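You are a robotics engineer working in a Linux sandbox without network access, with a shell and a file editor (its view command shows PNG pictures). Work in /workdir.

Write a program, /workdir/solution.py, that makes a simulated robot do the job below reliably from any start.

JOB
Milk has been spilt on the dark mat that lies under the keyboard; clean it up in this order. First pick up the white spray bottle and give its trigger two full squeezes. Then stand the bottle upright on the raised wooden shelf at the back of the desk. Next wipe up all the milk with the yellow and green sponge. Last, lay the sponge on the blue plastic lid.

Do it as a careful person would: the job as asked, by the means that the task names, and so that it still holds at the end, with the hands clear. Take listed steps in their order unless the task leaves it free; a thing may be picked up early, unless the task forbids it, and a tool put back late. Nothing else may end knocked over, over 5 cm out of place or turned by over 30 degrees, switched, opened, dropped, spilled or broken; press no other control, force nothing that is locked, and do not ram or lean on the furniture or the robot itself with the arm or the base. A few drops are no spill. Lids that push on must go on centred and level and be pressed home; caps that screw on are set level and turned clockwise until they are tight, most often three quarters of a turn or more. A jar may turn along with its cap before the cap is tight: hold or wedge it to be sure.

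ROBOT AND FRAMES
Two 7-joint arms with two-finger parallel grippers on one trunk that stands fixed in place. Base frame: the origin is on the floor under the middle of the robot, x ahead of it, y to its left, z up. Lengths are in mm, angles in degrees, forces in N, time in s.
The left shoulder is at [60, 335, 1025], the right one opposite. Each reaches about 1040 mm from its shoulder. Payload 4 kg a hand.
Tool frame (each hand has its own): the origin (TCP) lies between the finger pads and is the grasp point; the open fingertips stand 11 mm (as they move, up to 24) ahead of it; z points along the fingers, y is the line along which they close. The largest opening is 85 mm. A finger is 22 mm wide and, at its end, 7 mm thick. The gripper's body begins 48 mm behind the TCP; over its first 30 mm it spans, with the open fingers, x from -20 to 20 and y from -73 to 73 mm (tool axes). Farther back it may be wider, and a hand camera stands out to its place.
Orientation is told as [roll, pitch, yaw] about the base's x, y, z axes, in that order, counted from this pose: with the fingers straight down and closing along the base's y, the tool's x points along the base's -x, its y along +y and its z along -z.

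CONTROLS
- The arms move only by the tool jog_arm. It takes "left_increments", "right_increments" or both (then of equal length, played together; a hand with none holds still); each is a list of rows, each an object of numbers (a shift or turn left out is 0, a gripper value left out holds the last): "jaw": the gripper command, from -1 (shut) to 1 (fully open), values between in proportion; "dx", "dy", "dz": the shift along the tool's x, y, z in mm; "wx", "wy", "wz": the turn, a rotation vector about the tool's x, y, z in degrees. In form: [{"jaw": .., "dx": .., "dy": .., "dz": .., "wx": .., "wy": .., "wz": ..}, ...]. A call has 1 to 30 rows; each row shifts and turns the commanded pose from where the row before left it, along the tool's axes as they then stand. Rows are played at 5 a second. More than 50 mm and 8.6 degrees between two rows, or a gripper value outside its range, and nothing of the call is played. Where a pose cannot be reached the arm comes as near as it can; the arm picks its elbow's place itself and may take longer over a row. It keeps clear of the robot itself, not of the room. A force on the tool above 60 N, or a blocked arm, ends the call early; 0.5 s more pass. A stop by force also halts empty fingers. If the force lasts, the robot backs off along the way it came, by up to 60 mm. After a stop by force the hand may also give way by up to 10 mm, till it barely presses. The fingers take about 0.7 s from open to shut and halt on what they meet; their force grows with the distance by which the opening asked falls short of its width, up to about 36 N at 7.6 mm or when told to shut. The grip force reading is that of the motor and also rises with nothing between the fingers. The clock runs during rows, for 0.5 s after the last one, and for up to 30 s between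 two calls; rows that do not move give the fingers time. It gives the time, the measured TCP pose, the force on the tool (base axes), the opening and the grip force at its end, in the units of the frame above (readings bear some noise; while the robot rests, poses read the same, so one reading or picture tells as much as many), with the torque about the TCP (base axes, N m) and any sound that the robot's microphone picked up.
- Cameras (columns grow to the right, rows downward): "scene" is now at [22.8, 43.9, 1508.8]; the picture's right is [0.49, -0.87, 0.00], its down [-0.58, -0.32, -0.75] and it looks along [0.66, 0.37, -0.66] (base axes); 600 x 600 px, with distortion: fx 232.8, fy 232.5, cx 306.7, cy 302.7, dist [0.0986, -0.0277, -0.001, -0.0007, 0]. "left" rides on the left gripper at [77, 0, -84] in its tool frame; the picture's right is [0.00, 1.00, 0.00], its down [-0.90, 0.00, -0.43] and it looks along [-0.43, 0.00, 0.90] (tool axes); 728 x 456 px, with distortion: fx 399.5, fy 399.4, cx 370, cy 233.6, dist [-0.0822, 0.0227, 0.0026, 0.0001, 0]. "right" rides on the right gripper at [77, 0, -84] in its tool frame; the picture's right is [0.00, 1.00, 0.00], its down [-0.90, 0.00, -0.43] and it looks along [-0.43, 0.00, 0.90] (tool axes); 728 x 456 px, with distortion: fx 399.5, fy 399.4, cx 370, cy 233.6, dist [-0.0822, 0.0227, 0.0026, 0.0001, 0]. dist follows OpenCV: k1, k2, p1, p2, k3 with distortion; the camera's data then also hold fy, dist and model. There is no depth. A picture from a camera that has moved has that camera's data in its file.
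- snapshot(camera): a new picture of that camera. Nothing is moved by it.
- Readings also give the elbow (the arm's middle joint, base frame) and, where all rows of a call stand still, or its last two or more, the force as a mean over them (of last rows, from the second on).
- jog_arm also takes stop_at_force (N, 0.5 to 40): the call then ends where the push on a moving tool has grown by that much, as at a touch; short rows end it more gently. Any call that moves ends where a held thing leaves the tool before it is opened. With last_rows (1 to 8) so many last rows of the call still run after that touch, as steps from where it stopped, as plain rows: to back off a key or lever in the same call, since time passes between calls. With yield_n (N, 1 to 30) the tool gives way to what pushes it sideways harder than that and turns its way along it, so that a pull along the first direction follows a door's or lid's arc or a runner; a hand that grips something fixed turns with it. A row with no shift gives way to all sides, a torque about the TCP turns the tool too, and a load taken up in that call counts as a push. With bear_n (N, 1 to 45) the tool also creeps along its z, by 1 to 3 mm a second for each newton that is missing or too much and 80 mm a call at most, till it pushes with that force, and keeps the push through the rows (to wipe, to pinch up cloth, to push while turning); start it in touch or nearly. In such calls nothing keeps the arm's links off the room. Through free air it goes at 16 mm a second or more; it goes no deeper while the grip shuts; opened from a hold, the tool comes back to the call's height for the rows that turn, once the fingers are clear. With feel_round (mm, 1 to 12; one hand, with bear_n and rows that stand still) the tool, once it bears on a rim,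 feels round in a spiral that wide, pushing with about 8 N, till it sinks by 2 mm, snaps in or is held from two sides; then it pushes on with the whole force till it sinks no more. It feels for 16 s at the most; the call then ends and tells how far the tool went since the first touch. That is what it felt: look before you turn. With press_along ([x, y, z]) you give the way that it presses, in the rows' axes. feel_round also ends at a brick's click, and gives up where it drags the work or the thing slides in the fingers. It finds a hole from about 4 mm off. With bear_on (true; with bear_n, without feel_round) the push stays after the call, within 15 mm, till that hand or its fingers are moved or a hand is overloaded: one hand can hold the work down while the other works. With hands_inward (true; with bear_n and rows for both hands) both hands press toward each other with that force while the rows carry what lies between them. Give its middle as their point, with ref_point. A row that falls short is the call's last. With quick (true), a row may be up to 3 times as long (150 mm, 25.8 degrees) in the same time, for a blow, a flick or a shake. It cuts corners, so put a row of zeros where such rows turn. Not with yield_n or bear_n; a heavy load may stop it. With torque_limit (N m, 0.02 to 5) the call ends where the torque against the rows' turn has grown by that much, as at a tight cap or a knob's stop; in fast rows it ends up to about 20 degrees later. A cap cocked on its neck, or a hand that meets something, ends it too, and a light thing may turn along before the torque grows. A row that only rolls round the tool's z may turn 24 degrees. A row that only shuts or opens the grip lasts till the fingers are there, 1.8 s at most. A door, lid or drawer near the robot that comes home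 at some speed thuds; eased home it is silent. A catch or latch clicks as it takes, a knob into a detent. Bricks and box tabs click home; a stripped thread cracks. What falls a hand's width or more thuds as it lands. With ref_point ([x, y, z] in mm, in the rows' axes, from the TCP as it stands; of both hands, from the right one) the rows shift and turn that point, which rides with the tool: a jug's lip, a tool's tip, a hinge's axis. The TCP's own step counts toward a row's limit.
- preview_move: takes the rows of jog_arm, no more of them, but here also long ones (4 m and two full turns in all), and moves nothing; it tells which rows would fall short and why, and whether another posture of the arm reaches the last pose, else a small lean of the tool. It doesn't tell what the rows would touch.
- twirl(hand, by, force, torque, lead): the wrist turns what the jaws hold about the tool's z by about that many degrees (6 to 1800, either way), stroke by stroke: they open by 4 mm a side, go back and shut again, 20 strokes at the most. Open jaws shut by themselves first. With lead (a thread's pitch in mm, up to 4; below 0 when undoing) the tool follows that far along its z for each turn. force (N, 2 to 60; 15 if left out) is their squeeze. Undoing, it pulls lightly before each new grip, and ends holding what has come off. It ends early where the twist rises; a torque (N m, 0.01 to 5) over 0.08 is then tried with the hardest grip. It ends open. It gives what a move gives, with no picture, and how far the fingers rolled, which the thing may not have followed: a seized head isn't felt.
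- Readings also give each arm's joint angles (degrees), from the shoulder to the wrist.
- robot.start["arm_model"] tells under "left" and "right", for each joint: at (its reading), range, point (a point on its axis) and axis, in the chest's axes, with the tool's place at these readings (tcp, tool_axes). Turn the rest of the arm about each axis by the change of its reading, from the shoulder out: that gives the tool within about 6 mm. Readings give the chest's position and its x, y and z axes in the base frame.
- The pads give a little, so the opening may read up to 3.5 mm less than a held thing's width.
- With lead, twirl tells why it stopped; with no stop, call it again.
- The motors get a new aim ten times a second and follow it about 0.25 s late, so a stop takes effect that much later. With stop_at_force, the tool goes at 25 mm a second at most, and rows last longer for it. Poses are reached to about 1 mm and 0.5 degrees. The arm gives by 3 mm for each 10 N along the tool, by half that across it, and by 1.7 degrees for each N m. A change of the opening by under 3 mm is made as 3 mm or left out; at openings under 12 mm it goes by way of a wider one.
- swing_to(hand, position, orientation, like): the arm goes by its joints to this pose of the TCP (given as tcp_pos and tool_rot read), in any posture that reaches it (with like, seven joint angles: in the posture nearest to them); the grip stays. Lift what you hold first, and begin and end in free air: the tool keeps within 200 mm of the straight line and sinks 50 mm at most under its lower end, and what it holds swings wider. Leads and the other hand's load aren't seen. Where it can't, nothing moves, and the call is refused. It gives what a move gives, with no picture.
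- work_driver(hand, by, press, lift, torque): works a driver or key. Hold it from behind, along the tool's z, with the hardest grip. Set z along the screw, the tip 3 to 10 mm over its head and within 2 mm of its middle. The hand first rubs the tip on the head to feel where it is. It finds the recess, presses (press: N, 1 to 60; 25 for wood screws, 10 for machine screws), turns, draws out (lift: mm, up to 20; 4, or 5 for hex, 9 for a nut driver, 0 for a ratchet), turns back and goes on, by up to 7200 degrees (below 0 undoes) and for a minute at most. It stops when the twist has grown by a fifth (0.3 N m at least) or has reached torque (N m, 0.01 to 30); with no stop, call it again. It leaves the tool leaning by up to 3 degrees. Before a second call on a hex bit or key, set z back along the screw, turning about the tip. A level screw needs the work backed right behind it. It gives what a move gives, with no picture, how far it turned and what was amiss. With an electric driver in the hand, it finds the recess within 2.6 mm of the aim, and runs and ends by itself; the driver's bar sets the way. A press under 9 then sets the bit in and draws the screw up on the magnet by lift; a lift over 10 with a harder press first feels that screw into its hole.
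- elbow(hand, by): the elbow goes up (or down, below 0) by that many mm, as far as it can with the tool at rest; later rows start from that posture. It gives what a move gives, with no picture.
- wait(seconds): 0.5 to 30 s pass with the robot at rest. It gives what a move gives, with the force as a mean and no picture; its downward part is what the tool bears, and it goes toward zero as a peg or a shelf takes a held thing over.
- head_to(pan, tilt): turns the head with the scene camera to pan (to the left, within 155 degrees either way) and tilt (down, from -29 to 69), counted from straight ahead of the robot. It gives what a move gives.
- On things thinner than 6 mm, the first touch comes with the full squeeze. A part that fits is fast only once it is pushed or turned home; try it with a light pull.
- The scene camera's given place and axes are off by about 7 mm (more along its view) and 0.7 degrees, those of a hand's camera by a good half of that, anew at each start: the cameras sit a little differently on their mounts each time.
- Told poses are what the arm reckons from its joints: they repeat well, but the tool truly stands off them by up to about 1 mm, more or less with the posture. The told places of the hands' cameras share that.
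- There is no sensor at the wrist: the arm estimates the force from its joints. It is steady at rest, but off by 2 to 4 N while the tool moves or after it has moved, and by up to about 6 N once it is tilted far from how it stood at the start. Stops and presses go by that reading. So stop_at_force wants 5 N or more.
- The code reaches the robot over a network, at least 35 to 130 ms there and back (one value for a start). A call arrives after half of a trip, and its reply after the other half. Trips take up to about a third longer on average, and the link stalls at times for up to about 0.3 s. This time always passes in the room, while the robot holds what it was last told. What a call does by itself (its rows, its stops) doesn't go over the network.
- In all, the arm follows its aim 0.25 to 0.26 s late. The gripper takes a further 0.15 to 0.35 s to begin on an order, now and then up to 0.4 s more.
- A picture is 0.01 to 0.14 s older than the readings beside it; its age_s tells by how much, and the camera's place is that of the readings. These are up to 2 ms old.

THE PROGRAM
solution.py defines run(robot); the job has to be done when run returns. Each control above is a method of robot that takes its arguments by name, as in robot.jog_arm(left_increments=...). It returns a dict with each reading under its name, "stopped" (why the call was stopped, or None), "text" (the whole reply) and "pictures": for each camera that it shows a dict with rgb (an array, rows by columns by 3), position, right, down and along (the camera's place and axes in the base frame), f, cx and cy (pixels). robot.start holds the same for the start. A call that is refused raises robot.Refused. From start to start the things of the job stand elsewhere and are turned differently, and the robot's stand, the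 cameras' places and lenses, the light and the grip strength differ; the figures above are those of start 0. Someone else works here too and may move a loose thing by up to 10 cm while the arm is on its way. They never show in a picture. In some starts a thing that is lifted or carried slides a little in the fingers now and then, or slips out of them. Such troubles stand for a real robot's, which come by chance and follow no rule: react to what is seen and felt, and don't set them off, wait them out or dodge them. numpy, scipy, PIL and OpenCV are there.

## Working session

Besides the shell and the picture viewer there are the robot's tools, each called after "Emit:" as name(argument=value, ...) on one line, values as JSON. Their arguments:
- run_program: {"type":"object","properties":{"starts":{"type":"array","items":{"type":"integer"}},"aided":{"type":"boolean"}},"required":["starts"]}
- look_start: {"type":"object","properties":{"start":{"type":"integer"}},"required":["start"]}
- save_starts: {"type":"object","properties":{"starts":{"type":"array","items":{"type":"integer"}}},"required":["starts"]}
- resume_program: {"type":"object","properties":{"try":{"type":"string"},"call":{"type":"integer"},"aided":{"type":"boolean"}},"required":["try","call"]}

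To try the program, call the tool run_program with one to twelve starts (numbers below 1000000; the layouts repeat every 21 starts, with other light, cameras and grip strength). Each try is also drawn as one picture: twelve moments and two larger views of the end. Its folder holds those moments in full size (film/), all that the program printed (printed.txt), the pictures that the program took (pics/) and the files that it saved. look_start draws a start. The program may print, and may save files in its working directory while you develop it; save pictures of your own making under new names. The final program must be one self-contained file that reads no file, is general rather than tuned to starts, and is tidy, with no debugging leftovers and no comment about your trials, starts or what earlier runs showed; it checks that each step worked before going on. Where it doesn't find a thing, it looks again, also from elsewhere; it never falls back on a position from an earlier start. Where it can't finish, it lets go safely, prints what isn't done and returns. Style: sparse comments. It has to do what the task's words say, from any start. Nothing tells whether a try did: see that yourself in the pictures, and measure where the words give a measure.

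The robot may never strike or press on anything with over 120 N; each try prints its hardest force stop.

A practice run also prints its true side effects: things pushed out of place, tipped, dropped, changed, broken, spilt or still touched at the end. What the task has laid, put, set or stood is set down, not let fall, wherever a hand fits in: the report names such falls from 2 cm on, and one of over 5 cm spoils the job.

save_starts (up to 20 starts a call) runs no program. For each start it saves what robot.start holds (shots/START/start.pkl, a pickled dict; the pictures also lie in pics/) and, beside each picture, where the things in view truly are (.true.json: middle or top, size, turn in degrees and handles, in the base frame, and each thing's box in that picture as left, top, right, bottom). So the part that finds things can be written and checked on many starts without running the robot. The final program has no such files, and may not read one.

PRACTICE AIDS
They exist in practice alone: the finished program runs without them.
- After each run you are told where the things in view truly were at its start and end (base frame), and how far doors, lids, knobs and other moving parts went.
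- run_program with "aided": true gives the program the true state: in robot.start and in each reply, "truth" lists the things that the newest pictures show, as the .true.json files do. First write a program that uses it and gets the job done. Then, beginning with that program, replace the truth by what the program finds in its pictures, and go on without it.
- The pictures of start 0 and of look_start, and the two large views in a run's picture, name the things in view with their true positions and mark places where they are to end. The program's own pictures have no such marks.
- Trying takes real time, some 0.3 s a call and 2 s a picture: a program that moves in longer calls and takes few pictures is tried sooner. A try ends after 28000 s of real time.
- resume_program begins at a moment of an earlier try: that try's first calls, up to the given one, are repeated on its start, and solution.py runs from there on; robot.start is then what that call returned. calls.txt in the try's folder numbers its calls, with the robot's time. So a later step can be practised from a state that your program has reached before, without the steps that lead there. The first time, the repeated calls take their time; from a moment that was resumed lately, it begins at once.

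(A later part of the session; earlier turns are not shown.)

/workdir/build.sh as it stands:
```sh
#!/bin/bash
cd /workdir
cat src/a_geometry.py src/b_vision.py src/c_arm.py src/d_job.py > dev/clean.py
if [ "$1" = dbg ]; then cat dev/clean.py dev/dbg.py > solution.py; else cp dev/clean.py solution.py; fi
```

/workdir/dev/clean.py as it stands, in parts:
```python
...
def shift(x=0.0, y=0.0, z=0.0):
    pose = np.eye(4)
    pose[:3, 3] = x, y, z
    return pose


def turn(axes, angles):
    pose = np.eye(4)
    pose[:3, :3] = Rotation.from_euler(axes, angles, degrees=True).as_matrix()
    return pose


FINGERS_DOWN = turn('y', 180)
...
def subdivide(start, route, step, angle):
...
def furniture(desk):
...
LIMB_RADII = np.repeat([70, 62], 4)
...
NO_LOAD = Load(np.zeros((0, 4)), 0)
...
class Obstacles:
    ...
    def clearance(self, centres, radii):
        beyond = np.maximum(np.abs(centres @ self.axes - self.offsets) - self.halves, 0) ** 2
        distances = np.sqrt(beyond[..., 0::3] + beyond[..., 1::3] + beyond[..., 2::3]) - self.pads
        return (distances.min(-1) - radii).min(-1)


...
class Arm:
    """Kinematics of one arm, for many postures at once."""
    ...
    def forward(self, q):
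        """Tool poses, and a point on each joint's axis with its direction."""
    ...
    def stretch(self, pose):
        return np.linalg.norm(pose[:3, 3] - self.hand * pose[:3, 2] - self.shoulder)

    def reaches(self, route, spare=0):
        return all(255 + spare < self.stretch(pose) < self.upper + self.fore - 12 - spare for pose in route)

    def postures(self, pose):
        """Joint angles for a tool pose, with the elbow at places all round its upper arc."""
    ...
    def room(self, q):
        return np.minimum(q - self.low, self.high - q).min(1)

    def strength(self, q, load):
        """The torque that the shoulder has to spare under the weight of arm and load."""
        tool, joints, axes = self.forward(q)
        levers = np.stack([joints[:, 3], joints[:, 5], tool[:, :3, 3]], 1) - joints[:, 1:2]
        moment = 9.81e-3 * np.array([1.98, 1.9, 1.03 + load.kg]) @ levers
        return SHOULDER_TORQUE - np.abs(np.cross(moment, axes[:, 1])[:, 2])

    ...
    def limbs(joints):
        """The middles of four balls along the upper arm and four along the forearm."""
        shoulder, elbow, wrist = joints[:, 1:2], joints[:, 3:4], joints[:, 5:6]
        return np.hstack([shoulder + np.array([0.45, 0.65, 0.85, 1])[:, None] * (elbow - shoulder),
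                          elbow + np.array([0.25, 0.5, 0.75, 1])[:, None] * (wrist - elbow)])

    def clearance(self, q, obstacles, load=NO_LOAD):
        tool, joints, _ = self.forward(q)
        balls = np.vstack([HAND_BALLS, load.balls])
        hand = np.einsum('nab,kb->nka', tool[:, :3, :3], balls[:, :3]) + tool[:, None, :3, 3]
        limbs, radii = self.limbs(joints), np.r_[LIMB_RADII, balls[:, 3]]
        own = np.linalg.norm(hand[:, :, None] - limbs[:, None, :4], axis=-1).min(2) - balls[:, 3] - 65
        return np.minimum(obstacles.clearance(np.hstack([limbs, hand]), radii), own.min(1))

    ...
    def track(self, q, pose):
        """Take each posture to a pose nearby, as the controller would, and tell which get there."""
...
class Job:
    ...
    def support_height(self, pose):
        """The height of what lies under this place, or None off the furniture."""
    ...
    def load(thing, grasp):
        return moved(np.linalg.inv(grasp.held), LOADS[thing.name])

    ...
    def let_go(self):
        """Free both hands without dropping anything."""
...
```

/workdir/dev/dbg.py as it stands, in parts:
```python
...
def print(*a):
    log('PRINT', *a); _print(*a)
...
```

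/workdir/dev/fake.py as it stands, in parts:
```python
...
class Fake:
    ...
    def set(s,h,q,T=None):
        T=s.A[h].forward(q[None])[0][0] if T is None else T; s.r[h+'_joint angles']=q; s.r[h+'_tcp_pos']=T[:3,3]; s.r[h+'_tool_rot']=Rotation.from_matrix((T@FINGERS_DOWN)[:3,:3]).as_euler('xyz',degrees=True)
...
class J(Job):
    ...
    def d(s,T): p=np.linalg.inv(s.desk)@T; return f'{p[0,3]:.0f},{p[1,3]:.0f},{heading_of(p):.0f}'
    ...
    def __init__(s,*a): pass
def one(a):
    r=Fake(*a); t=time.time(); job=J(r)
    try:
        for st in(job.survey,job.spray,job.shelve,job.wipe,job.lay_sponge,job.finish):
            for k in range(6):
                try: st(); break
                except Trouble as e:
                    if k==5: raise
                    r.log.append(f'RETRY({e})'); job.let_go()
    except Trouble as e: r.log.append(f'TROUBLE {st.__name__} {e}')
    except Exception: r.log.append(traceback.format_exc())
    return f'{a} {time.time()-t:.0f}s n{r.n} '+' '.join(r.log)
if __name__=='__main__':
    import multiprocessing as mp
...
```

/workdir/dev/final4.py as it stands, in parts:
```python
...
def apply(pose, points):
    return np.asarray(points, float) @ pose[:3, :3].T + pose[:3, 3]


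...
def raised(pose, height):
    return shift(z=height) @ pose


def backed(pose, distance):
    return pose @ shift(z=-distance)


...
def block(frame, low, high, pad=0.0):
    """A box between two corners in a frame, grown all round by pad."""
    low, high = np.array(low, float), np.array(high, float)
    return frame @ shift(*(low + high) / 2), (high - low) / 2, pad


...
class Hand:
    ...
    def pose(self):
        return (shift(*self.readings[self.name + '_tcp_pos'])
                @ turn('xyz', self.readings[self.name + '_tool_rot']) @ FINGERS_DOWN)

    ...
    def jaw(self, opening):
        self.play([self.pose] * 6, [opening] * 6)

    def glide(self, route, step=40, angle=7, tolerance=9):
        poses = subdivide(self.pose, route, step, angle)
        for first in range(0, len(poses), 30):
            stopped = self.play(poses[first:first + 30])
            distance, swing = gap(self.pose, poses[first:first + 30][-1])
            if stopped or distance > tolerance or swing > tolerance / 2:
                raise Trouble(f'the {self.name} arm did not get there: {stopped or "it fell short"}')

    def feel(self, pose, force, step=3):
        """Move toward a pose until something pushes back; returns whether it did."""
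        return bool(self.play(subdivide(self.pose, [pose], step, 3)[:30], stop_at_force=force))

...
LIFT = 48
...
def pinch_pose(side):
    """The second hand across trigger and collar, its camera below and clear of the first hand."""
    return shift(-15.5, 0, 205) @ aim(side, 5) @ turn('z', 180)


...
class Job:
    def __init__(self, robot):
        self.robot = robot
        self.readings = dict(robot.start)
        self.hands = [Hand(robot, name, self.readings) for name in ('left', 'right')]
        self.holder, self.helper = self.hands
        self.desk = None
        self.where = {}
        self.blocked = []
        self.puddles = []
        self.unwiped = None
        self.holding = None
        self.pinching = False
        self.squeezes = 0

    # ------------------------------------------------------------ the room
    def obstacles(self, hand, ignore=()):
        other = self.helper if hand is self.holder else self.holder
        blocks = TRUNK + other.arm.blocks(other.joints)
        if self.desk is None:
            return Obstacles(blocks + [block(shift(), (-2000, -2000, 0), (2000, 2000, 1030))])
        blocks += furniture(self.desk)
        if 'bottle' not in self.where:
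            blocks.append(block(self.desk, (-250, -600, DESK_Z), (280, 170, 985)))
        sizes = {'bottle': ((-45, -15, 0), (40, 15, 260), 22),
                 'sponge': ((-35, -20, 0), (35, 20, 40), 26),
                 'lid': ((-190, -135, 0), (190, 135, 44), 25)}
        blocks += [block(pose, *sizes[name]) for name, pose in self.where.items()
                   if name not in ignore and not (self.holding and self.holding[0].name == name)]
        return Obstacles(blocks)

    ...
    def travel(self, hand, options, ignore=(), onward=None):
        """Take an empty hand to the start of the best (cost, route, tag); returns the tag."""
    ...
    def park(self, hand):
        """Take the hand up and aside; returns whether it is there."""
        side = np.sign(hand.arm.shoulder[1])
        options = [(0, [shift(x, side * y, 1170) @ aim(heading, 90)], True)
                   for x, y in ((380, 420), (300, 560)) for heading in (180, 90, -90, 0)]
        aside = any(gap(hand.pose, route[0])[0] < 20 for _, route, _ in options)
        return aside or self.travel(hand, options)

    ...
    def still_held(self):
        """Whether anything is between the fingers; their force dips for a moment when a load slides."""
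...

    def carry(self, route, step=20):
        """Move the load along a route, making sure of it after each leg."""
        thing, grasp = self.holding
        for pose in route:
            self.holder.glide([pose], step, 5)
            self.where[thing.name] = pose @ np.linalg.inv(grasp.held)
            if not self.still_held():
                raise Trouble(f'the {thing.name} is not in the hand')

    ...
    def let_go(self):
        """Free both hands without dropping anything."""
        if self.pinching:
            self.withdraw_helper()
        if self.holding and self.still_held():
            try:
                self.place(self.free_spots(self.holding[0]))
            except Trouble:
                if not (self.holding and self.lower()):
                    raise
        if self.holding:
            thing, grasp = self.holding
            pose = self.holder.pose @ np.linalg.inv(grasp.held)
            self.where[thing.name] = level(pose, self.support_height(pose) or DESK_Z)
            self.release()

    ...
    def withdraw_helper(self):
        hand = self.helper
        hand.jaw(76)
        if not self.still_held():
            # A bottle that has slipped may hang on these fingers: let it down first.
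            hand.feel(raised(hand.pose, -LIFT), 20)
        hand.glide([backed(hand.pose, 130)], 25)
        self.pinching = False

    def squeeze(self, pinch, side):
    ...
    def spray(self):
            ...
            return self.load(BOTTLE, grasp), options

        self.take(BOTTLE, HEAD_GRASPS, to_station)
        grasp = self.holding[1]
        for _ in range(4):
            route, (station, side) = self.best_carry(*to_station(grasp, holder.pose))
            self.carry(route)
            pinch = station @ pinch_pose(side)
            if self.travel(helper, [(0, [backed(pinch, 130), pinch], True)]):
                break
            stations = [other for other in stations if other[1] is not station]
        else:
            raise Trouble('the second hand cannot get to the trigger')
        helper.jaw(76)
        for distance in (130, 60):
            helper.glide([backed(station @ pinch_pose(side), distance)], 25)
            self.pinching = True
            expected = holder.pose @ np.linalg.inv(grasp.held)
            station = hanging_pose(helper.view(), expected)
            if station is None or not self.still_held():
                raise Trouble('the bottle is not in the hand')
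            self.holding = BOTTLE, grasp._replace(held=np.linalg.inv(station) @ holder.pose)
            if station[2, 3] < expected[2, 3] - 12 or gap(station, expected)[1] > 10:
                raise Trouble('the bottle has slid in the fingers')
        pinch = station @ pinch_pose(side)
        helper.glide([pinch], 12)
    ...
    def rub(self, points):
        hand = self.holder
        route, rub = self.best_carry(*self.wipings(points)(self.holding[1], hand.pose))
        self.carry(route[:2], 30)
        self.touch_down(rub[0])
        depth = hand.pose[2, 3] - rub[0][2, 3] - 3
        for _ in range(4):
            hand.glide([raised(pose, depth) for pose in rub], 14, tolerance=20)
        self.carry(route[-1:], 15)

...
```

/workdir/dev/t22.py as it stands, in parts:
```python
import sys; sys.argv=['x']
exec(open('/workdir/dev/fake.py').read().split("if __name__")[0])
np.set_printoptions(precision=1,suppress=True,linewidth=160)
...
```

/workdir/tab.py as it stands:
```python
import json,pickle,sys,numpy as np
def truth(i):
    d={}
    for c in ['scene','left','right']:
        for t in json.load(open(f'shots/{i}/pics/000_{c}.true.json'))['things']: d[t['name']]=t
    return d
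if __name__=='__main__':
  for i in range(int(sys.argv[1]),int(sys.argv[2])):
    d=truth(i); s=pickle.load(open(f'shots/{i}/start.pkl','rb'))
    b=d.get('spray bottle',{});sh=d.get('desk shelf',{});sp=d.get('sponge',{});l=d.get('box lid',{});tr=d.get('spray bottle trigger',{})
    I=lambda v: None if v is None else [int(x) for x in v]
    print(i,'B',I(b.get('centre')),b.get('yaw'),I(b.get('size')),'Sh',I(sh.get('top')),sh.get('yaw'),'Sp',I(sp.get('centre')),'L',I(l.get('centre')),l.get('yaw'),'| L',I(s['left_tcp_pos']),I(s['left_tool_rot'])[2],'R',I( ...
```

View /workdir/runs/041_start7005/film.png

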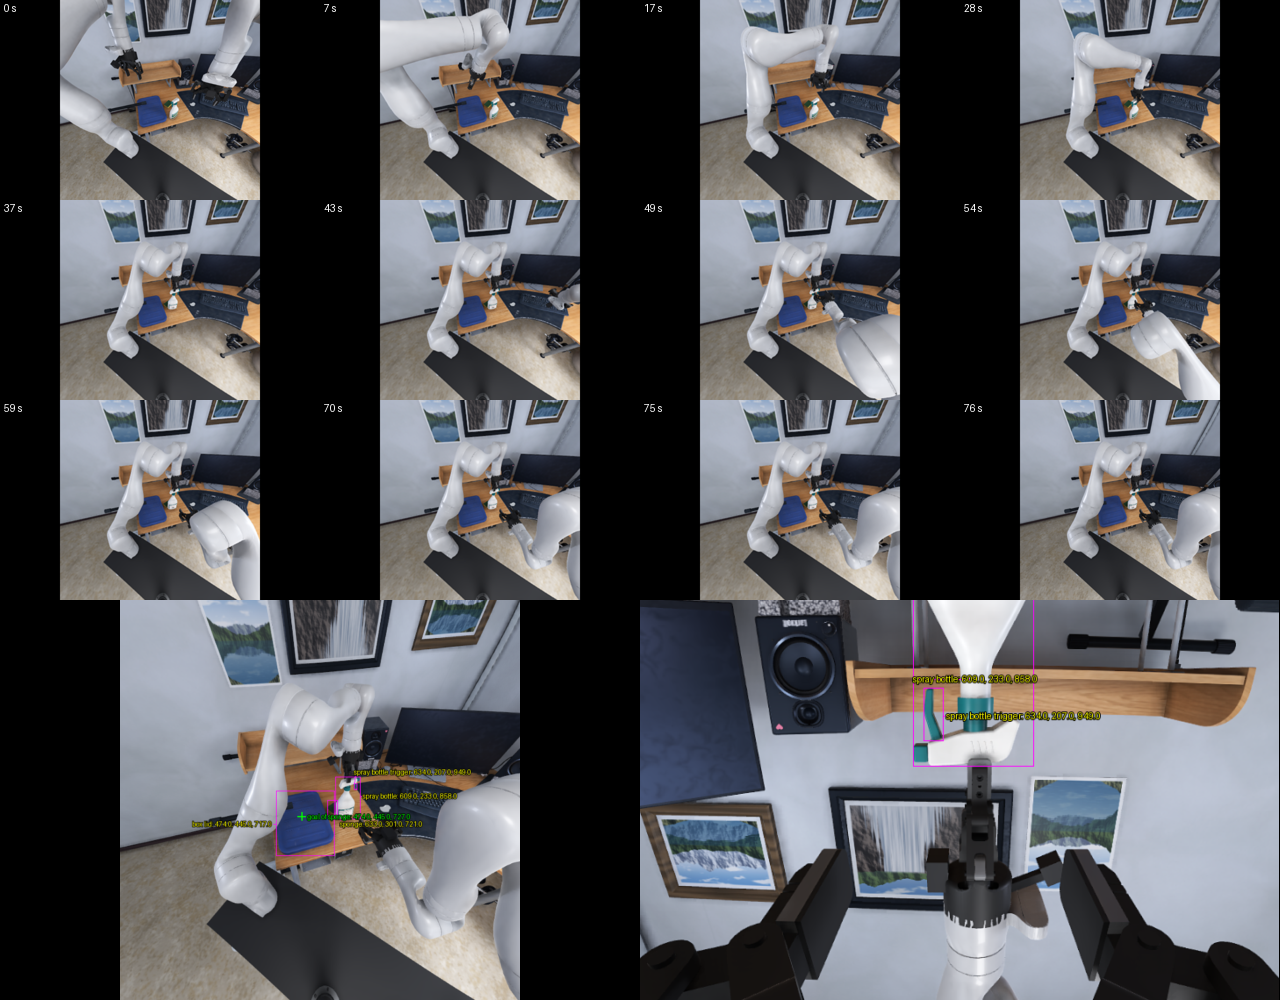

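```bash
cd /workdir; cat runs/041_start7005/calls.txt | tail -26 | tr '\n' ';'; echo; sed -n 76,195p runs/041_start7007/calls.txt | tr '\n' ';' | sed 's/ s jog_arm/j/g; s/ s snapshot/P/g; s/ s wait/w/g; s/ s swing_to/S/g'; ls runs/041_start7005/pics/*.png; cat dev/mkfault.py; cat dev/fault.py
```

```text
19 37.4 s jog_arm;20 40.2 s swing_to;21 43.0 s swing_to;22 45.8 s swing_to;23 48.5 s swing_to;24 49.7 s jog_arm;25 51.9 s jog_arm;26 52.7 s jog_arm;27 53.8 s wait;28 53.9 s snapshot;29 55.8 s jog_arm;30 57.7 s jog_arm;31 59.5 s jog_arm;32 60.4 s jog_arm;33 62.1 s jog_arm;34 63.0 s jog_arm;35 64.8 s jog_arm;36 65.6 s jog_arm;37 67.4 s jog_arm;38 68.2 s jog_arm;39 70.0 s jog_arm;40 70.7 s jog_arm;41 72.5 s jog_arm;42 73.3 s jog_arm;43 75.1 s jog_arm;44 75.9 s jog_arm;
76 139.4P;77 142.5j;78 143.3j;79 145.4j;80 146.5w;81 146.5P;82 148.1j;83 149.1w;84 149.2P;85 150.3j;86 152.3j;87 154.9j;88 156.4j;89 159.2j;90 165.2j;91 170.5j;92 173.8j;93 175.2j;94 177.5j;95 179.3j;96 180.4w;97 180.4P;98 183.5S;99 186.2S;100 187.6j;101 188.6w;102 188.7P;103 191.8S;104 194.4S;105 197.1S;106 199.8S;107 201.1j;108 202.8j;109 203.9w;110 203.9P;111 205.4j;112 206.4w;113 206.5P;114 207.6j;115 209.5j;116 212.6j;117 213.9j;118 217.1j;119 218.1w;120 218.2P;121 219.2j;122 220.2w;123 220.3P;124 221.3j;125 222.4w;126 222.4P;127 223.4j;128 225.4j;129 229.3j;130 235.9j;131 240.6j;132 247.1j;133 251.9j;134 258.5j;135 263.2j;136 269.8j;137 274.6j;138 276.2j;139 277.0j;140 279.6j;141 285.0j;142 287.3j;143 289.1j;144 290.1w;145 290.2P;146 291.6j;147 293.3j;148 294.4w;149 294.4P;150 295.9j;151 296.9w;152 297.0P;153 298.1j;154 300.2j;155 302.6j;156 303.9j;157 305.8j;158 308.3j;159 312.0j;160 318.6j;161 323.1j;162 329.7j;163 334.5j;164 341.0j;165 345.8j;166 352.4j;167 357.1j;168 358.6j;169 362.0j;170 363.0w;171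 363.1P;172 364.8j;173 365.9w;174 365.9P;175 366.9j;176 367.9w;177 368.0P;178 369.1w;179 369.2P;180 370.5 s head_to;181 371.6w;182 371.6P;183 377.1j;184 378.3j;185 383.4j;186 385.6j;187 387.3j;188 388.4w;189 388.4P;190 389.6w;191 389.6P;192 390.7 s head_to;193 391.8w;194 391.8P;195 396.2j;runs/041_start7005/pics/000_left.png
runs/041_start7005/pics/000_right.png
runs/041_start7005/pics/000_scene.png
runs/041_start7005/pics/007_left.png
runs/041_start7005/pics/012_left.png
runs/041_start7005/pics/016_left.png
runs/041_start7005/pics/036_right.png
import pickle,sys
T=eval(sys.argv[1])
keys={tuple(pickle.load(open(f'/workdir/shots/{i}/start.pkl','rb'))['left_tcp_pos']):f for i,f in T.items()}
keys={tuple(round(float(x)) for x in k):f for k,f in keys.items()}
open('/workdir/solution.py','a').write(f'\n_FAULTS={keys!r}\n'+open('/workdir/dev/fault.py').read())
_F={}
def _before(name,fn):
    f=getattr(Job,name)
    def g(s,*a,**k):
        fn(s,*a); return f(s,*a,**k)
    setattr(Job,name,g)
def _fault(s,kind):
    f=_FAULTS.get(tuple(round(float(x)) for x in s.robot.start['left_tcp_pos']),{})
    _F[kind]=_F.get(kind,0)+1
    if kind in f and not _F.get(kind+'done'):
        return f[kind]
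def _mv(kind,name):
    def fn(s,*a):
        v=_fault(s,kind)
        if v:
            _F[kind+'done']=1; d=s.desk[:3,:3]@[v[0],v[1],0]; s.where[name]=shift(*d)@s.where[name]@turn('z',v[2]); log('PRINT fault',kind,v)
    return fn
_before('spray',_mv('mvb','bottle')); _before('shelve',_mv('mvn','bottle')); _before('wipe',_mv('mvs','sponge')); _before('lay_sponge',_mv('mvl','lid'))
def _drop(s):
    g=s.holding[1]; s.holder.jaw(g.wide if g.shut else 45); s.holder.jaw(g.shut)
def _cdrop(s,route,*a):
    # 'drop': (nth carry call, share of the last leg)
    v=_fault(s,'drop')
    log('carry no',_F['drop'])
    if v and _F['drop']==v[0]:
        _F['dropdone']=1
        if len(route)>1: s.holder.glide(route[:-1],20,5)
        P=subdivide(s.holder.pose,route[-1:],10,3); s.holder.glide([P[int(v[1]*(len(P)-1))]],20,5); log('PRINT fault drop',s.holding[0].name,s.holder.pose[:3,3]); _drop(s)
_before('carry',_cdrop)
def _sdrop(s,*a):
    if _fault(s,'sq') and s.squeezes==1: _F['sqdone']=1; log('PRINT fault sq'); _drop(s)
_before('squeeze',_sdrop)
```

```bash
cd /workdir; cat > solution.py <<'EOF'
def run(robot):
    print('\n'.join(l for l in robot.start['text'].split('\n') if 'right' not in l))
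EOF
```

```text
(no output)
```

Emit:
resume_program(try="041_start7007", call=137)

```text
start 7007: the program ran to its end; ended at 275 s after 0 calls; force stops 0; side effects: sponge is still touched; picture: runs/042_start7007/film.png
truly, at the start (base frame, mm): spray bottle middle [732.0, 312.0, 840.0], turned 75.0 degrees; spray bottle trigger middle [722.0, 276.0, 930.0], turned to -0.0 degrees (shut 0.0, open 20.0); desk shelf top [884.0, 616.0, 915.0], turned -45.0 degrees; sponge middle [599.0, 110.0, 721.0]; box lid middle [509.0, 410.0, 717.0], turned 45.0 degrees
truly, at the end (base frame, mm): spray bottle middle [871.0, 624.0, 1050.0], turned 165.0 degrees; spray bottle trigger middle [907.0, 615.0, 1140.0], turned to -0.0 degrees (shut 0.0, open 20.0); desk shelf top [884.0, 616.0, 915.0], turned -45.0 degrees; sponge middle [808.0, -53.0, 723.0]; box lid middle [509.0, 410.0, 717.0], turned 45.0 degrees; control key middle [923.0, -94.0, 726.0], slid to -0.0 (shut 0.0, open 4.0); function key middle [926.0, -120.0, 726.0], slid to -0.0 (shut 0.0, open 4.0); shift key middle [943.0, -99.0, 727.0], slid to -0.0 (shut 0.0, open 4.0); alt key middle [928.0, -143.0, 726.0], slid to -0.0 (shut 0.0, open 4.0); desk pad middle [974.0, -242.0, 696.0], turned -45.0 degrees; letter b key middle [952.0, -206.0, 727.0], slid to -0.0 (shut 0.0, open 4.0); space key middle [934.0, -221.0, 726.0], slid to -0.0 (shut 0.0, open 4.0); letter n key middle [954.0, -224.0, 727.0], slid to -0.0 (shut 0.0, open 4.0); letter h key middle [972.0, -213.0, 728.0], slid to -0.0 (shut 0.0, open 4.0); letter m key middle [955.0, -243.0, 727.0], slid to -0.0 (shut 0.0, open 4.0); letter j key middle [973.0, -232.0, 728.0], slid to -0.0 (shut 0.0, open 4.0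)
truly, parts that move: spray bottle trigger turns from 0 (shut) to 20 (open) degrees: -0 at the start, -0 to 20 on the way, -0 at the end; loudspeaker volume knob turns from 0 (shut) to 270 (open) degrees: 0 at the start, 0 to 0 on the way, 0 at the end; control key slides from 0 (shut) to 4 (open) mm: -0 at the start, -0 to -0 on the way, -0 at the end; shift key slides from 0 (shut) to 4 (open) mm: -0 at the start, -0 to -0 on the way, -0 at the end; caps lock key slides from 0 (shut) to 4 (open) mm: -0 at the start, -0 to -0 on the way, -0 at the end; tab key slides from 0 (shut) to 4 (open) mm: -0 at the start, -0 to -0 on the way, -0 at the end; tick key slides from 0 (shut) to 4 (open) mm: -0 at the start, -0 to -0 on the way, -0 at the end; function key slides from 0 (shut) to 4 (open) mm: -0 at the start, -0 to -0 on the way, -0 at the end
time: 274.6
left_tcp_pos: [803.4, -52.5, 737.7]
left_tool_rot: [0.0, 35.0, 141.3]
left_ft_force: [3.0, 1.4, 7.4]
left_ft_torque: [0.33, -0.11, 0.22]
left_grip_width: 38.9
left_grip_force: 8.3
left_joint angles: [5.2, 85.7, -67.5, 49.9, 83.0, 42.2, -19.2]
left_elbow: [478.2, 301.0, 1062.2]
left joints allow a turn about the tool's z of: [190.0, -160.0]
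chest position: [0.1, 0.1, 1024.8]
chest axes: [[1.0, 0.0, 0.0001], [0.0, 1.0, -0.0001], [-0.0001, 0.0001, 1.0]]
head pan, tilt: [19.9, 48.5]
```

Emit:
resume_program(try="041_start7007", call=138)

```text
start 7007: the program ran to its end; ended at 276 s after 0 calls; force stops 0; side effects: sponge is still touched; picture: runs/043_start7007/film.png
truly, at the start (base frame, mm): spray bottle middle [732.0, 312.0, 840.0], turned 75.0 degrees; spray bottle trigger middle [722.0, 276.0, 930.0], turned to -0.0 degrees (shut 0.0, open 20.0); desk shelf top [884.0, 616.0, 915.0], turned -45.0 degrees; sponge middle [599.0, 110.0, 721.0]; box lid middle [509.0, 410.0, 717.0], turned 45.0 degrees
truly, at the end (base frame, mm): spray bottle middle [871.0, 624.0, 1050.0], turned 165.0 degrees; spray bottle trigger middle [907.0, 615.0, 1140.0], turned to -0.0 degrees (shut 0.0, open 20.0); desk shelf top [884.0, 616.0, 915.0], turned -45.0 degrees; sponge middle [803.0, -60.0, 763.0]; box lid middle [509.0, 410.0, 717.0], turned 45.0 degrees; control key middle [923.0, -94.0, 726.0], slid to -0.0 (shut 0.0, open 4.0); function key middle [926.0, -120.0, 726.0], slid to -0.0 (shut 0.0, open 4.0); shift key middle [943.0, -99.0, 727.0], slid to -0.0 (shut 0.0, open 4.0); alt key middle [928.0, -143.0, 726.0], slid to -0.0 (shut 0.0, open 4.0); caps lock key middle [961.0, -93.0, 728.0], slid to -0.0 (shut 0.0, open 4.0); tab key middle [980.0, -89.0, 729.0], slid to -0.0 (shut 0.0, open 4.0); desk pad middle [974.0, -242.0, 696.0], turned -45.0 degrees; space key middle [934.0, -221.0, 726.0], slid to -0.0 (shut 0.0, open 4.0); second alt key middle [941.0, -299.0, 726.0], slid to -0.0 (shut 0.0, open 4.0); play key middle [1056.0, -190.0, 730.0], slid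 to -0.0 (shut 0.0, open 2.0); menu key middle [943.0, -323.0, 726.0], slid to -0.0 (shut 0.0, open 4.0)
truly, parts that move: spray bottle trigger turns from 0 (shut) to 20 (open) degrees: -0 at the start, -0 to -0 on the way, -0 at the end; control key slides from 0 (shut) to 4 (open) mm: -0 at the start, -0 to -0 on the way, -0 at the end; function key slides from 0 (shut) to 4 (open) mm: -0 at the start, -0 to -0 on the way, -0 at the end; shift key slides from 0 (shut) to 4 (open) mm: -0 at the start, -0 to -0 on the way, -0 at the end; alt key slides from 0 (shut) to 4 (open) mm: -0 at the start, -0 to -0 on the way, -0 at the end; caps lock key slides from 0 (shut) to 4 (open) mm: -0 at the start, -0 to -0 on the way, -0 at the end; tab key slides from 0 (shut) to 4 (open) mm: -0 at the start, -0 to -0 on the way, -0 at the end; space key slides from 0 (shut) to 4 (open) mm: -0 at the start, -0 to -0 on the way, -0 at the end
time: 276.2
left_tcp_pos: [800.8, -57.2, 785.4]
left_tool_rot: [0.7, 34.4, 140.8]
left_ft_force: [0.7, 2.3, 2.1]
left_ft_torque: [-0.13, 0.12, -0.01]
left_grip_width: 37.4
left_grip_force: 5.9
left_joint angles: [5.3, 82.6, -71.0, 48.9, 80.2, 47.2, -15.9]
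left_elbow: [476.2, 301.0, 1085.2]
left joints allow a turn about the tool's z of: [190.0, -160.0]
chest position: [0.2, 0.0, 1024.8]
chest axes: [[1.0, 0.0, 0.0], [0.0, 1.0, 0.0], [0.0, 0.0, 1.0]]
head pan, tilt: [19.9, 48.5]
```

```bash
cd /workdir; cp dev/final4.py solution.py
```

```text
(no output)
```

```bash
cd /workdir; cat > dev/g3.py <<'EOF'
import pickle,json,glob
exec(open('dev/clean.py').read())
np.set_printoptions(precision=1, suppress=True, linewidth=200)
st=pickle.load(open('shots/%d/start.pkl'%(7007%21),'rb'))
A=Arm(st['arm_model']['left'],shift(*st['chest position']))
q=np.array([[5.2, 85.7, -67.5, 49.9, 83.0, 42.2, -19.2],[5.3, 82.6, -71.0, 48.9, 80.2, 47.2, -15.9]])
print(A.strength(q,NO_LOAD))
P=shift(803.4,-52.5,737.7)@turn('xyz',[0,35,141.3])@FINGERS_DOWN
Q=A.postures(P); print(np.column_stack([Q,A.strength(Q,NO_LOAD),A.forward(Q)[1][:,3]])[::2])
EOF
python3 dev/g3.py; cat > solution.py <<'EOF'
def run(robot):
    print('\n'.join(l for l in robot.start['text'].split('\n') if 'left_' in l))
EOF
```

```text
[5.7 5.7]
[[   3.2   92.7  -88.9   50.5  102.1   53.9  -18.8    5.9  480.3  318.  1011.4]
 [   4.    87.3  -75.    50.5   89.6   46.6  -19.7    5.9  479.4  311.  1050.7]
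 [   6.    82.2  -60.8   50.5   75.4   39.4  -18.3    5.7  474.5  294.9 1087. ]
 [   9.3   77.9  -46.2   50.5   58.4   32.7  -13.5    5.5  465.9  270.8 1117.7]
 [-170.7  -77.9  133.8   50.5   58.4   32.7  -13.5    5.5  462.1  247.6 1117.8]
 [  13.7   74.4  -31.2   50.5   36.7   27.3   -3.6    5.2  454.2  240.4 1140.7]
 [  18.9   72.3  -15.7   50.5    9.7   24.4   11.8    4.9  440.2  205.6 1154.5]
 [-161.1  -72.3  164.3   50.5    9.7   24.4   11.8    4.9  432.6  183.4 1154.5]
 [  24.6   71.5   -0.    50.5  -19.3   25.    29.3    4.8  424.9  168.8 1158.1]
 [  30.3   72.3   15.7   50.5  -44.6   28.9   42.9    4.8  409.2  132.6 1151.2]
 [-149.7  -72.3 -164.3   50.5  -44.6   28.9   42.9    4.8  397.4  112.3 1151.3]
 [  35.5   74.4   31.2   50.5  -64.6   34.9   50.9    4.9  394.2   99.3 1134.4]
 [-144.5  -74.4 -148.8   50.5  -64.6   34.9   50.9    4.9  380.6   80.2 1134.5]
 [  39.9   77.9   46.2   50.5  -80.5   41.8   54.5    5.1  380.9   71.4 1108.7]
 [-140.1  -77.9 -133.8   50.5  -80.5   41.8   54.5    5.1  365.9   53.4 1108.8]
 [  43.2   82.2   60.8   50.5  -93.9   49.1   55.     5.3  370.4   50.7 1076. ]
 [-136.8  -82.2 -119.2   50.5  -93.9   49.1   55.     5.3  354.3   33.5 1076.1]
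 [  45.2   87.3   75.    50.5 -106.1   56.3   53.4    5.5  363.2   38.6 1038.5]
 [-134.8  -87.3 -105.    50.5 -106.1   56.3   53.4    5.5  346.6   22.1 1038.6]
 [  46.    92.7   88.9   50.5 -117.6   63.1   50.2    5.7  360.    36.1  998.7]
 [-134.   -92.7  -91.1   50.5 -117.6   63.1   50.2    5.7  343.1   19.8  998.8]]
```

Emit:
resume_program(try="041_start7007", call=131)

```text
start 7007: the program ran to its end; ended at 241 s after 0 calls; force stops 0; side effects: sponge is still touched; picture: runs/044_start7007/film.png
truly, at the start (base frame, mm): spray bottle middle [732.0, 312.0, 840.0], turned 75.0 degrees; spray bottle trigger middle [722.0, 276.0, 930.0], turned to -0.0 degrees (shut 0.0, open 20.0); desk shelf top [884.0, 616.0, 915.0], turned -45.0 degrees; sponge middle [599.0, 110.0, 721.0]; box lid middle [509.0, 410.0, 717.0], turned 45.0 degrees
truly, at the end (base frame, mm): spray bottle middle [871.0, 624.0, 1050.0], turned 165.0 degrees; spray bottle trigger middle [907.0, 615.0, 1140.0], turned to -0.0 degrees (shut 0.0, open 20.0); desk shelf top [884.0, 616.0, 915.0], turned -45.0 degrees; sponge middle [808.0, -52.0, 723.0]; box lid middle [509.0, 410.0, 717.0], turned 45.0 degrees; control key middle [923.0, -94.0, 726.0], slid to -0.0 (shut 0.0, open 4.0); function key middle [926.0, -120.0, 726.0], slid to -0.0 (shut 0.0, open 4.0); shift key middle [943.0, -99.0, 727.0], slid to -0.0 (shut 0.0, open 4.0); alt key middle [928.0, -143.0, 726.0], slid to -0.0 (shut 0.0, open 4.0); desk pad middle [974.0, -242.0, 696.0], turned -45.0 degrees; letter b key middle [952.0, -206.0, 727.0], slid to -0.0 (shut 0.0, open 4.0); space key middle [934.0, -221.0, 726.0], slid to -0.0 (shut 0.0, open 4.0); letter n key middle [954.0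, -224.0, 727.0], slid to -0.0 (shut 0.0, open 4.0); letter h key middle [972.0, -213.0, 728.0], slid to -0.0 (shut 0.0, open 4.0); letter m key middle [955.0, -243.0, 727.0], slid to -0.0 (shut 0.0, open 4.0); letter j key middle [973.0, -232.0, 728.0], slid to -0.0 (shut 0.0, open 4.0)
truly, parts that move: spray bottle trigger turns from 0 (shut) to 20 (open) degrees: -0 at the start, -0 to 20 on the way, -0 at the end; loudspeaker volume knob turns from 0 (shut) to 270 (open) degrees: 0 at the start, 0 to 0 on the way, 0 at the end; control key slides from 0 (shut) to 4 (open) mm: -0 at the start, -0 to -0 on the way, -0 at the end; shift key slides from 0 (shut) to 4 (open) mm: -0 at the start, -0 to -0 on the way, -0 at the end; caps lock key slides from 0 (shut) to 4 (open) mm: -0 at the start, -0 to -0 on the way, -0 at the end; tab key slides from 0 (shut) to 4 (open) mm: -0 at the start, -0 to -0 on the way, -0 at the end; tick key slides from 0 (shut) to 4 (open) mm: -0 at the start, -0 to -0 on the way, -0 at the end; function key slides from 0 (shut) to 4 (open) mm: -0 at the start, -0 to -0 on the way, -0 at the end
left_tcp_pos: [804.0, -52.0, 738.1]
left_tool_rot: [-0.1, 35.0, 141.0]
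left_ft_force: [3.0, 1.7, 8.0]
left_ft_torque: [0.37, 0.01, 0.19]
left_grip_width: 39.2
left_grip_force: 8.2
left_joint angles: [5.1, 86.1, -68.5, 49.7, 83.8, 42.7, -18.8]
left_elbow: [479.2, 302.0, 1060.2]
```

```bash
cd /workdir; cp dev/final4.py solution.py
```

```text
(no output)
```

```bash
cd /workdir; python3 - <<'EOF'
from dev.ed import *
sub(D,'''        self.pinching = False
        self.squeezes = 0
''','''        self.standoff = None
        self.squeezes = 0
''')
sub(D,'''        blocks += [block(pose, *sizes[name]) for name, pose in self.where.items()
                   if name not in ignore and not (self.holding and self.holding[0].name == name)]
''','''        if self.holding and hand is self.holder:
            ignore = (*ignore, self.holding[0].name)
        blocks += [block(pose, *sizes[name]) for name, pose in self.where.items() if name not in ignore]
''')
sub(D,'''    def carry(self, route, step=20):''','''    def carry(self, route, step=20, tolerance=9):''')
sub(D,'''            self.holder.glide([pose], step, 5)''','''            self.holder.glide([pose], step, 5, tolerance)''')
sub(D,'''        self.carry(route[-1:], 15)''','''        self.carry(route[-1:], 15, tolerance=20)''')
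sub(D,'''        if self.pinching:
            self.withdraw_helper()
''','''        with contextlib.suppress(Trouble):
            if self.standoff is not None:
                self.withdraw_helper()
            self.park(self.helper)
''')
sub(D,'''        hand = self.helper
        hand.jaw(76)
        if not self.still_held():
            # A bottle that has slipped may hang on these fingers: let it down first.
            hand.feel(raised(hand.pose, -LIFT), 20)
        hand.glide([backed(hand.pose, 130)], 25)
        self.pinching = False
''','''        """Draw the second hand straight back by as much as it has gone in toward the trigger."""
        hand, standoff, self.standoff = self.helper, self.standoff, None
        depth = apply(np.linalg.inv(standoff), hand.pose[:3, 3])[2]
        hand.jaw(76)
        if depth > 90 and not self.still_held():
            # A bottle that has slipped may hang on these fingers: let it down first.
            hand.feel(raised(hand.pose, -LIFT), 20)
        hand.glide([backed(hand.pose, depth)], 25, tolerance=20)
''')
sub(D,'''            if self.travel(helper, [(0, [backed(pinch, 130), pinch], True)]):''','''            if self.travel(helper, [(0, [backed(pinch, 130), pinch], True)], ('bottle',)):''')
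sub(D,'''        helper.jaw(76)
        for distance in (130, 60):
            helper.glide([backed(station @ pinch_pose(side), distance)], 25)
            self.pinching = True
''','''        self.standoff = helper.pose
        helper.jaw(76)
        for distance in (130, 60):
            helper.glide([backed(station @ pinch_pose(side), distance)], 25)
''')
EOF
grep -n pinching src/*.py dev/fake.py dev/dbg.py; ./build.sh; cp dev/final4.py solution.py;  python3 dev/fake.py "[(i,0) for i in range(21)]" | cut -c1-190
```

```text
(0, 0) 5s n94 b(0,60) ST[-50,-240,65 miss -20] >-80,-260,40 bN(-160,2) >385,-110,100 s(0,45) rub h-94 n3 x-30..30 y-68..68 >-35,-70,-160
(1, 0) 5s n87 b(180,75) ST[10,-240,73 miss 0] >10,-260,80 bN(180,2) >360,-110,120 s(0,45) rub h-94 n3 x-30..30 y-68..68 >-35,-70,-160
(2, 0) 4s n83 b(180,75) ST[10,-290,69 miss 0] >10,-305,80 bN(180,2) >385,-110,140 s(180,70) rub h-83 n3 x-32..20 y-57..57 >-0,-70,-80
(3, 0) 4s n100 b(0,50) ST[-50,-20,87 miss 0] >10,-215,20 bN(-100,2) >410,-110,60 s(0,55) rub h-84 n3 x-31..19 y-56..56 >0,-35,20
(4, 0) 4s n98 b(180,75) ST[-50,-240,85 miss 0] >-80,-260,80 bN(160,2) >410,-110,140 s(180,55) rub h-83 n3 x-32..32 y-69..69 >-0,-35,80
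(5, 0) 6s n95 b(180,75) ST[10,-90,79 miss 0] >10,-260,100 bN(180,2) >410,-110,140 s(0,70) rub h-104 n3 x-34..22 y-60..60 >0,-70,-100
(6, 0) 6s n105 b(180,60) ST[-50,-20,87 miss 0] >55,-260,120 bN(180,2) >410,-110,140 s(0,55) rub h-89 n3 x-28..28 y-66..66 >-35,-70,-80
(7, 0) 5s n99 b(0,75) ST[-50,-240,65 miss -20] >-35,-260,40 bN(-160,2) >385,-110,100 s(0,55) rub h-79 n3 x-33..21 y-59..59 >-35,-70,-80
(8, 0) 4s n96 b(0,75) ST[10,-240,53 miss -20] >-35,-215,20 bN(-140,2) >410,-110,80 s(0,55) rub h-84 n3 x-31..31 y-68..68 >0,-35,20
(9, 0) 4s n91 b(0,75) ST[10,-240,53 miss -20] >-35,-260,20 bN(-140,2) >410,-110,80 s(0,55) rub h-84 n3 x-31..31 y-68..68 >0,-35,20
(10, 0) 6s n90 b(180,60) ST[-50,-240,85 miss 0] >-80,-260,100 bN(180,2) >385,-110,140 JOGFAIL JOGFAIL s(180,55) rub h-85 n3 x-30..30 y-68..68 >-35,-70,-80
(11, 0) 4s n83 b(180,90) ST[10,-240,73 miss 0] >-35,-260,80 bN(160,2) >385,-110,160 s(180,70) rub h-78 n3 x-34..22 y-59..59 >0,-70,-80
(12, 0) 5s n100 b(0,90) ST[-50,-290,84 miss 0] >-125,-260,80 bN(180,2) >410,-110,120 s(180,55) rub h-98 n3 x-32..32 y-69..69 >-0,-70,-140
(13, 0) 5s n107 nopick bN(-120,2) >145,-305,100 b(180,60) ST[70,-290,57 miss 0] >55,-305,80 bN(180,2) >410,-110,120 s(180,55) rub h-98 n3 x-32..32 y-69..69 >-0,-70,-140
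(14, 0) 3s n97 b(0,50) ST[-50,-20,67 miss -20] >-35,-215,20 bN(-140,2) >410,-110,80 s(180,55) rub h-84 n3 x-31..19 y-56..56 >0,-35,20
(15, 0) 4s n100 b(180,90) ST[-50,-240,85 miss 0] >-125,-260,80 bN(180,2) >410,-110,120 s(180,55) rub h-84 n3 x-31..31 y-68..68 >0,-70,-140
(16, 0) 4s n94 b(0,75) ST[-50,-240,65 miss -20] >-35,-260,60 bN(180,2) >385,-110,120 s(180,70) rub h-78 n3 x-34..22 y-59..59 >0,-70,-80
(17, 0) 4s n98 b(0,60) ST[-50,-240,65 miss -20] >10,-260,40 bN(-140,2) >410,-110,80 s(180,70) rub h-83 n3 x-32..20 y-57..57 >-0,-70,-80
(18, 0) 4s n94 b(0,75) ST[-50,-240,65 miss -20] >-35,-215,20 bN(-140,2) >385,-110,80 s(180,55) rub h-79 n3 x-33..21 y-59..59 >0,-35,20
(19, 0) 4s n93 b(180,90) ST[-170,-290,114 miss 0] >-170,-305,100 bN(120,2) >385,-110,180 s(0,55) rub h-93 n3 x-29..29 y-67..67 >0,-70,-140
(20, 0) 6s n95 b(180,75) ST[10,-90,79 miss 0] >10,-260,100 bN(180,2) >410,-110,160 s(0,70) rub h-104 n3 x-34..22 y-60..60 >0,-70,-100
```

```bash
cd /workdir; cat > dev/stress.py <<'EOF'
import sys
src=open('/workdir/dev/fake.py').read().split("def one(a):")[0]
exec(src)
F={}
class Strict(Fake):
    def jog_arm(s,stop_at_force=None,**k):
        s.n+=1; (key,rows),=k.items(); h=key.split('_')[0]; A=s.A[h]; T0=T=shift(*s.r[h+'_tcp_pos'])@turn('xyz',s.r[h+'_tool_rot'])@FINGERS_DOWN; P=[]
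        for r in rows:
            assert np.linalg.norm([r['dx'],r['dy'],r['dz']])<=50 and np.linalg.norm([r['wx'],r['wy'],r['wz']])<=8.6
            M=shift(r['dx'],r['dy'],r['dz']); M[:3,:3]=Rotation.from_rotvec([r['wx'],r['wy'],r['wz']],degrees=True).as_matrix(); T=T@M; P.append(T)
            if 'jaw' in r:
                w=(r['jaw']+1)*42.5; s.r[h+'_grip_width'],s.r[h+'_grip_force']=(28,30) if w<1 else (38,7) if abs(w-36)<.1 else (49,30) if abs(w-38)<.1 else (w,0)
                if abs(w-38)<.1 and F.get('kind')=='trig' and not F.get('done'): F['done']=1; s.r[h+'_grip_width']=60
        stop=None
        if stop_at_force==5: P[-1]=raised(P[-1],12); stop='touch'
        if stop_at_force==7:
            j=F['job']; b=T0@np.linalg.inv(j.holding[1].held); room=b[2,3]-(j.support_height(b) or 0)
            if room<40: P=[raised(T0,-max(room,0))]; stop='touch'
        q=np.array([s.r[h+'_joint angles']],float); last=T0
        for p in P:
            n,ok=A.track(q,p); n,ok=A.track(n,p)
            if A.room(n)[0]<0 or not A.reaches([p],-8): s.log.append(f'SHORT({h[0]} room {A.room(n)[0]:.0f} st {A.stretch(p):.0f})'); break
            q,last=n,p
            j=F['job']
            if j.desk is not None:
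                hand=[x for x in j.hands if x.name==h][0]
                c=Obstacles(furniture(j.desk)).clearance(A.limbs(A.forward(q)[1]),LIMB_RADII)[0]
                if c<-20: s.log.append(f'HIT({c:.0f})')
        s.set(h,q[0],last); return dict(s.r,stopped=stop,text='click')
def hanging_pose(v,e):
    F['looks']=F.get('looks',0)+1
    if F['kind']=='slide%d'%F['looks']: return raised(e,-28)
    return e
_carry=Job.carry
def carry(s,route,*a,**k):
    F['carries']=F.get('carries',0)+1
    if F['kind']=='drop%d'%F['carries']:
        if len(route)>1: _carry(s,route[:-1],*a,**k)
        P=subdivide(s.holder.pose,route[-1:],10,3); s.holder.glide([P[len(P)//2]],20,5)
        b=s.holder.pose@np.linalg.inv(s.holding[1].held); z=s.support_height(b)
        s.robot.log.append(f'DROP {s.holding[0].name} {s.d(b)} from {b[2,3]-(z or 0):.0f}')
        s.robot.r[s.holder.name+'_grip_width']=s.holding[1].shut; s.robot.r[s.holder.name+'_grip_force']=0; s.readings.update(s.robot.r)
    return _carry(s,route,*a,**k)
Job.carry=carry
def one(a):
    F.clear(); F['kind']=a[2]
    r=Strict(*a[:2]); t=time.time(); job=F['job']=J(r)
    try:
        for st in(job.survey,job.spray,job.shelve,job.wipe,job.lay_sponge,job.finish):
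            for k in range(8):
                try:
                    if k: job.let_go()
                    st(); break
                except Trouble as e:
                    if k==7: raise
                    r.log.append(f'RETRY({e})')
    except Trouble as e: r.log.append(f'TROUBLE {st.__name__} {e}')
    except Exception: r.log.append('TROUBLE '+traceback.format_exc())
    return f'{a} {time.time()-t:.0f}s n{r.n} '+' '.join(r.log)
if __name__=='__main__':
    import multiprocessing as mp
    L=eval(sys.argv[1])
    with mp.Pool(2) as p:
        for x in p.imap(one,L): print(x,flush=True)
EOF
nproc; timeout 570 python3 dev/stress.py "[(i,0,k) for k in ('slide1','slide2','trig','drop1','drop2','drop3') for i in range(21)]" > dev/s1.txt; wc -l dev/s1.txt; grep -E "TROUBLE|SHORT|HIT" dev/s1.txt | cut -c1-420; echo; grep -c RETRY dev/s1.txt; grep -E "RETRY.*RETRY" dev/s1.txt | grep -v -E "TROUBLE|SHORT|HIT" | cut -c1-330
```

```text
2
126 dev/s1.txt

105
```

```bash
cd /workdir; grep -v RETRY dev/s1.txt | head -3 | cut -c1-250; grep -E "^\(12," dev/s1.txt | cut -c1-330; timeout 570 python3 dev/stress.py "[(i,0,'drop%d'%k) for k in (4,5,8,9,10,13) for i in range(21)]" > dev/s2.txt; wc -l dev/s2.txt; grep -E "TROUBLE|SHORT|HIT|RETRY.*RETRY" dev/s2.txt | cut -c1-420; grep -E "^\(12," dev/s2.txt | cut -c1-330
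```

```text
(0, 0, 'trig') 5s n94 b(0,60) ST[-50,-240,65 miss -20] >-80,-260,40 bN(-160,2) >385,-110,100 s(0,45) rub h-94 n3 x-30..30 y-68..68 >-35,-70,-160
(1, 0, 'trig') 5s n87 b(180,75) ST[10,-240,73 miss 0] >10,-260,80 bN(180,2) >360,-110,120 s(0,45) rub h-94 n3 x-30..30 y-68..68 >-35,-70,-160
(2, 0, 'trig') 4s n83 b(180,75) ST[10,-290,69 miss 0] >10,-305,80 bN(180,2) >385,-110,140 s(180,70) rub h-83 n3 x-32..20 y-57..57 >-0,-70,-80
(12, 0, 'slide1') 6s n131 b(0,90) RETRY(the bottle has slid in the fingers) >-80,-305,80 b(180,60) ST[-50,-290,84 miss -0] >-35,-350,100 bN(140,2) >410,-110,160 s(180,55) rub h-98 n3 x-32..32 y-69..69 >-0,-35,80
(12, 0, 'slide2') 6s n132 b(0,90) RETRY(the bottle has slid in the fingers) >-80,-305,80 b(180,60) ST[-50,-290,84 miss -0] >-35,-350,100 bN(140,2) >410,-110,160 s(180,55) rub h-98 n3 x-32..32 y-69..69 >-0,-35,80
(12, 0, 'trig') 5s n100 b(0,90) ST[-50,-290,84 miss 0] >-125,-260,80 bN(180,2) >410,-110,120 s(180,55) rub h-98 n3 x-32..32 y-69..69 >-0,-70,-140
(12, 0, 'drop1') 5s n114 DROP bottle -159,-223,-64 from 29 RETRY(the bottle is not in the hand) b(0,90) ST[-110,-240,98 miss 0] >-125,-260,80 bN(180,2) >410,-110,120 s(180,55) rub h-98 n3 x-32..32 y-69..69 >-0,-70,-140
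(12, 0, 'drop2') 5s n109 b(0,90) DROP bottle -102,-258,13 from 48 RETRY(the bottle is not in the hand) b(180,75) ST[-50,-290,84 miss 0] >-35,-350,100 bN(140,2) >385,-110,160 s(180,70) rub h-83 n3 x-32..20 y-57..57 >-0,-70,-80
(12, 0, 'drop3') 5s n99 b(0,90) ST[-50,-290,84 miss 0] DROP bottle -92,-273,82 from 48 RETRY(the bottle is not in the hand) bN(180,2) >410,-110,120 s(180,55) rub h-98 n3 x-32..32 y-69..69 >-0,-70,-140
126 dev/s2.txt
(12, 0, 'drop4') 5s n110 b(0,90) ST[-50,-290,84 miss 0] >-125,-260,80 DROP bottle -125,-260,80 from 29 RETRY(the bottle is not in the hand) bN(160,2) >410,-110,140 s(180,55) rub h-98 n3 x-32..32 y-69..69 >-0,-70,-140
(12, 0, 'drop5') 5s n113 b(0,90) ST[-50,-290,84 miss 0] >-125,-260,80 bN(180,2) DROP bottle 152,-183,101 from 258 RETRY(the bottle is not in the hand) bN(180,2) >410,-110,120 s(180,55) rub h-98 n3 x-32..32 y-69..69 >-0,-70,-140
(12, 0, 'drop8') 6s n113 b(0,90) ST[-50,-290,84 miss 0] >-125,-260,80 bN(180,2) >410,-110,120 s(180,55) DROP sponge -46,-305,-98 from 113 RETRY(the sponge is not in the hand) s(0,55) rub h-98 n3 x-32..32 y-69..69 >-0,-70,-140
(12, 0, 'drop9') 6s n114 b(0,90) ST[-50,-290,84 miss 0] >-125,-260,80 bN(180,2) >410,-110,120 s(180,55) DROP sponge -53,-354,-98 from 113 RETRY(the sponge is not in the hand) s(0,55) rub h-98 n3 x-32..32 y-69..69 >-0,-70,-140
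(12, 0, 'drop10') 6s n112 b(0,90) ST[-50,-290,84 miss 0] >-125,-260,80 bN(180,2) >410,-110,120 s(180,55) DROP sponge -104,-443,-98 from 67 RETRY(the sponge is not in the hand) s(0,55) rub h-98 n3 x-32..32 y-69..69 >-0,-70,-140
(12, 0, 'drop13') 7s n128 b(0,90) ST[-50,-290,84 miss 0] >-125,-260,80 bN(180,2) >410,-110,120 s(180,55) rub h-98 n3 x-32..32 y-69..69 DROP sponge -46,-305,-98 from 113 RETRY(the sponge is not in the hand) s(0,55) rub h-98 n3 x-32..32 y-69..69 >-0,-70,-140
```

```bash
cd /workdir; sed -i "s/and not F.get('done'): F\['done'\]=1;/and F.setdefault('done',s.n)==s.n:/; s/if F\['kind'\]=='slide%d'%F\['looks'\]:/if F['kind']=='slide%d'%F['looks'] or (F['kind']=='slides' and F['looks']<4):/" dev/stress.py; timeout 575 python3 dev/stress.py "[(i,0,k) for k in ('trig','slides') for i in range(21)]+[(i,s,k) for s,k in ((1,'slide1'),(2,'drop2'),(3,'slide2'),(4,'none')) for i in range(21)]" > dev/s3.txt; wc -l dev/s3.txt; grep -E "TROUBLE|SHORT|HIT" dev/s3.txt | cut -c1-520; grep -o "RETRY([^)]*)" dev/s3.txt | sort | uniq -c
```

```text
126 dev/s3.txt
    105 RETRY(the bottle has slid in the fingers)
     21 RETRY(the bottle is not in the hand)
     21 RETRY(the trigger did not go all the way)
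```

```bash
cd /workdir; md5sum solution.py dev/final4.py dev/final5.py dev/clean.py; grep -c standoff dev/clean.py; ./build.sh dbg; python3 -c "import ast;ast.parse(open('solution.py').read())"; ls runs | tail -3
```

```text
34d391e064c3374a30b3daf1c8fbbdb6  solution.py
34d391e064c3374a30b3daf1c8fbbdb6  dev/final4.py
7066a6da2f58f4b6e2c0ab43c8f0e60a  dev/final5.py
241947c90dbeec8ed09ecd041e98a0af  dev/clean.py
5
042_start7007
043_start7007
044_start7007
```

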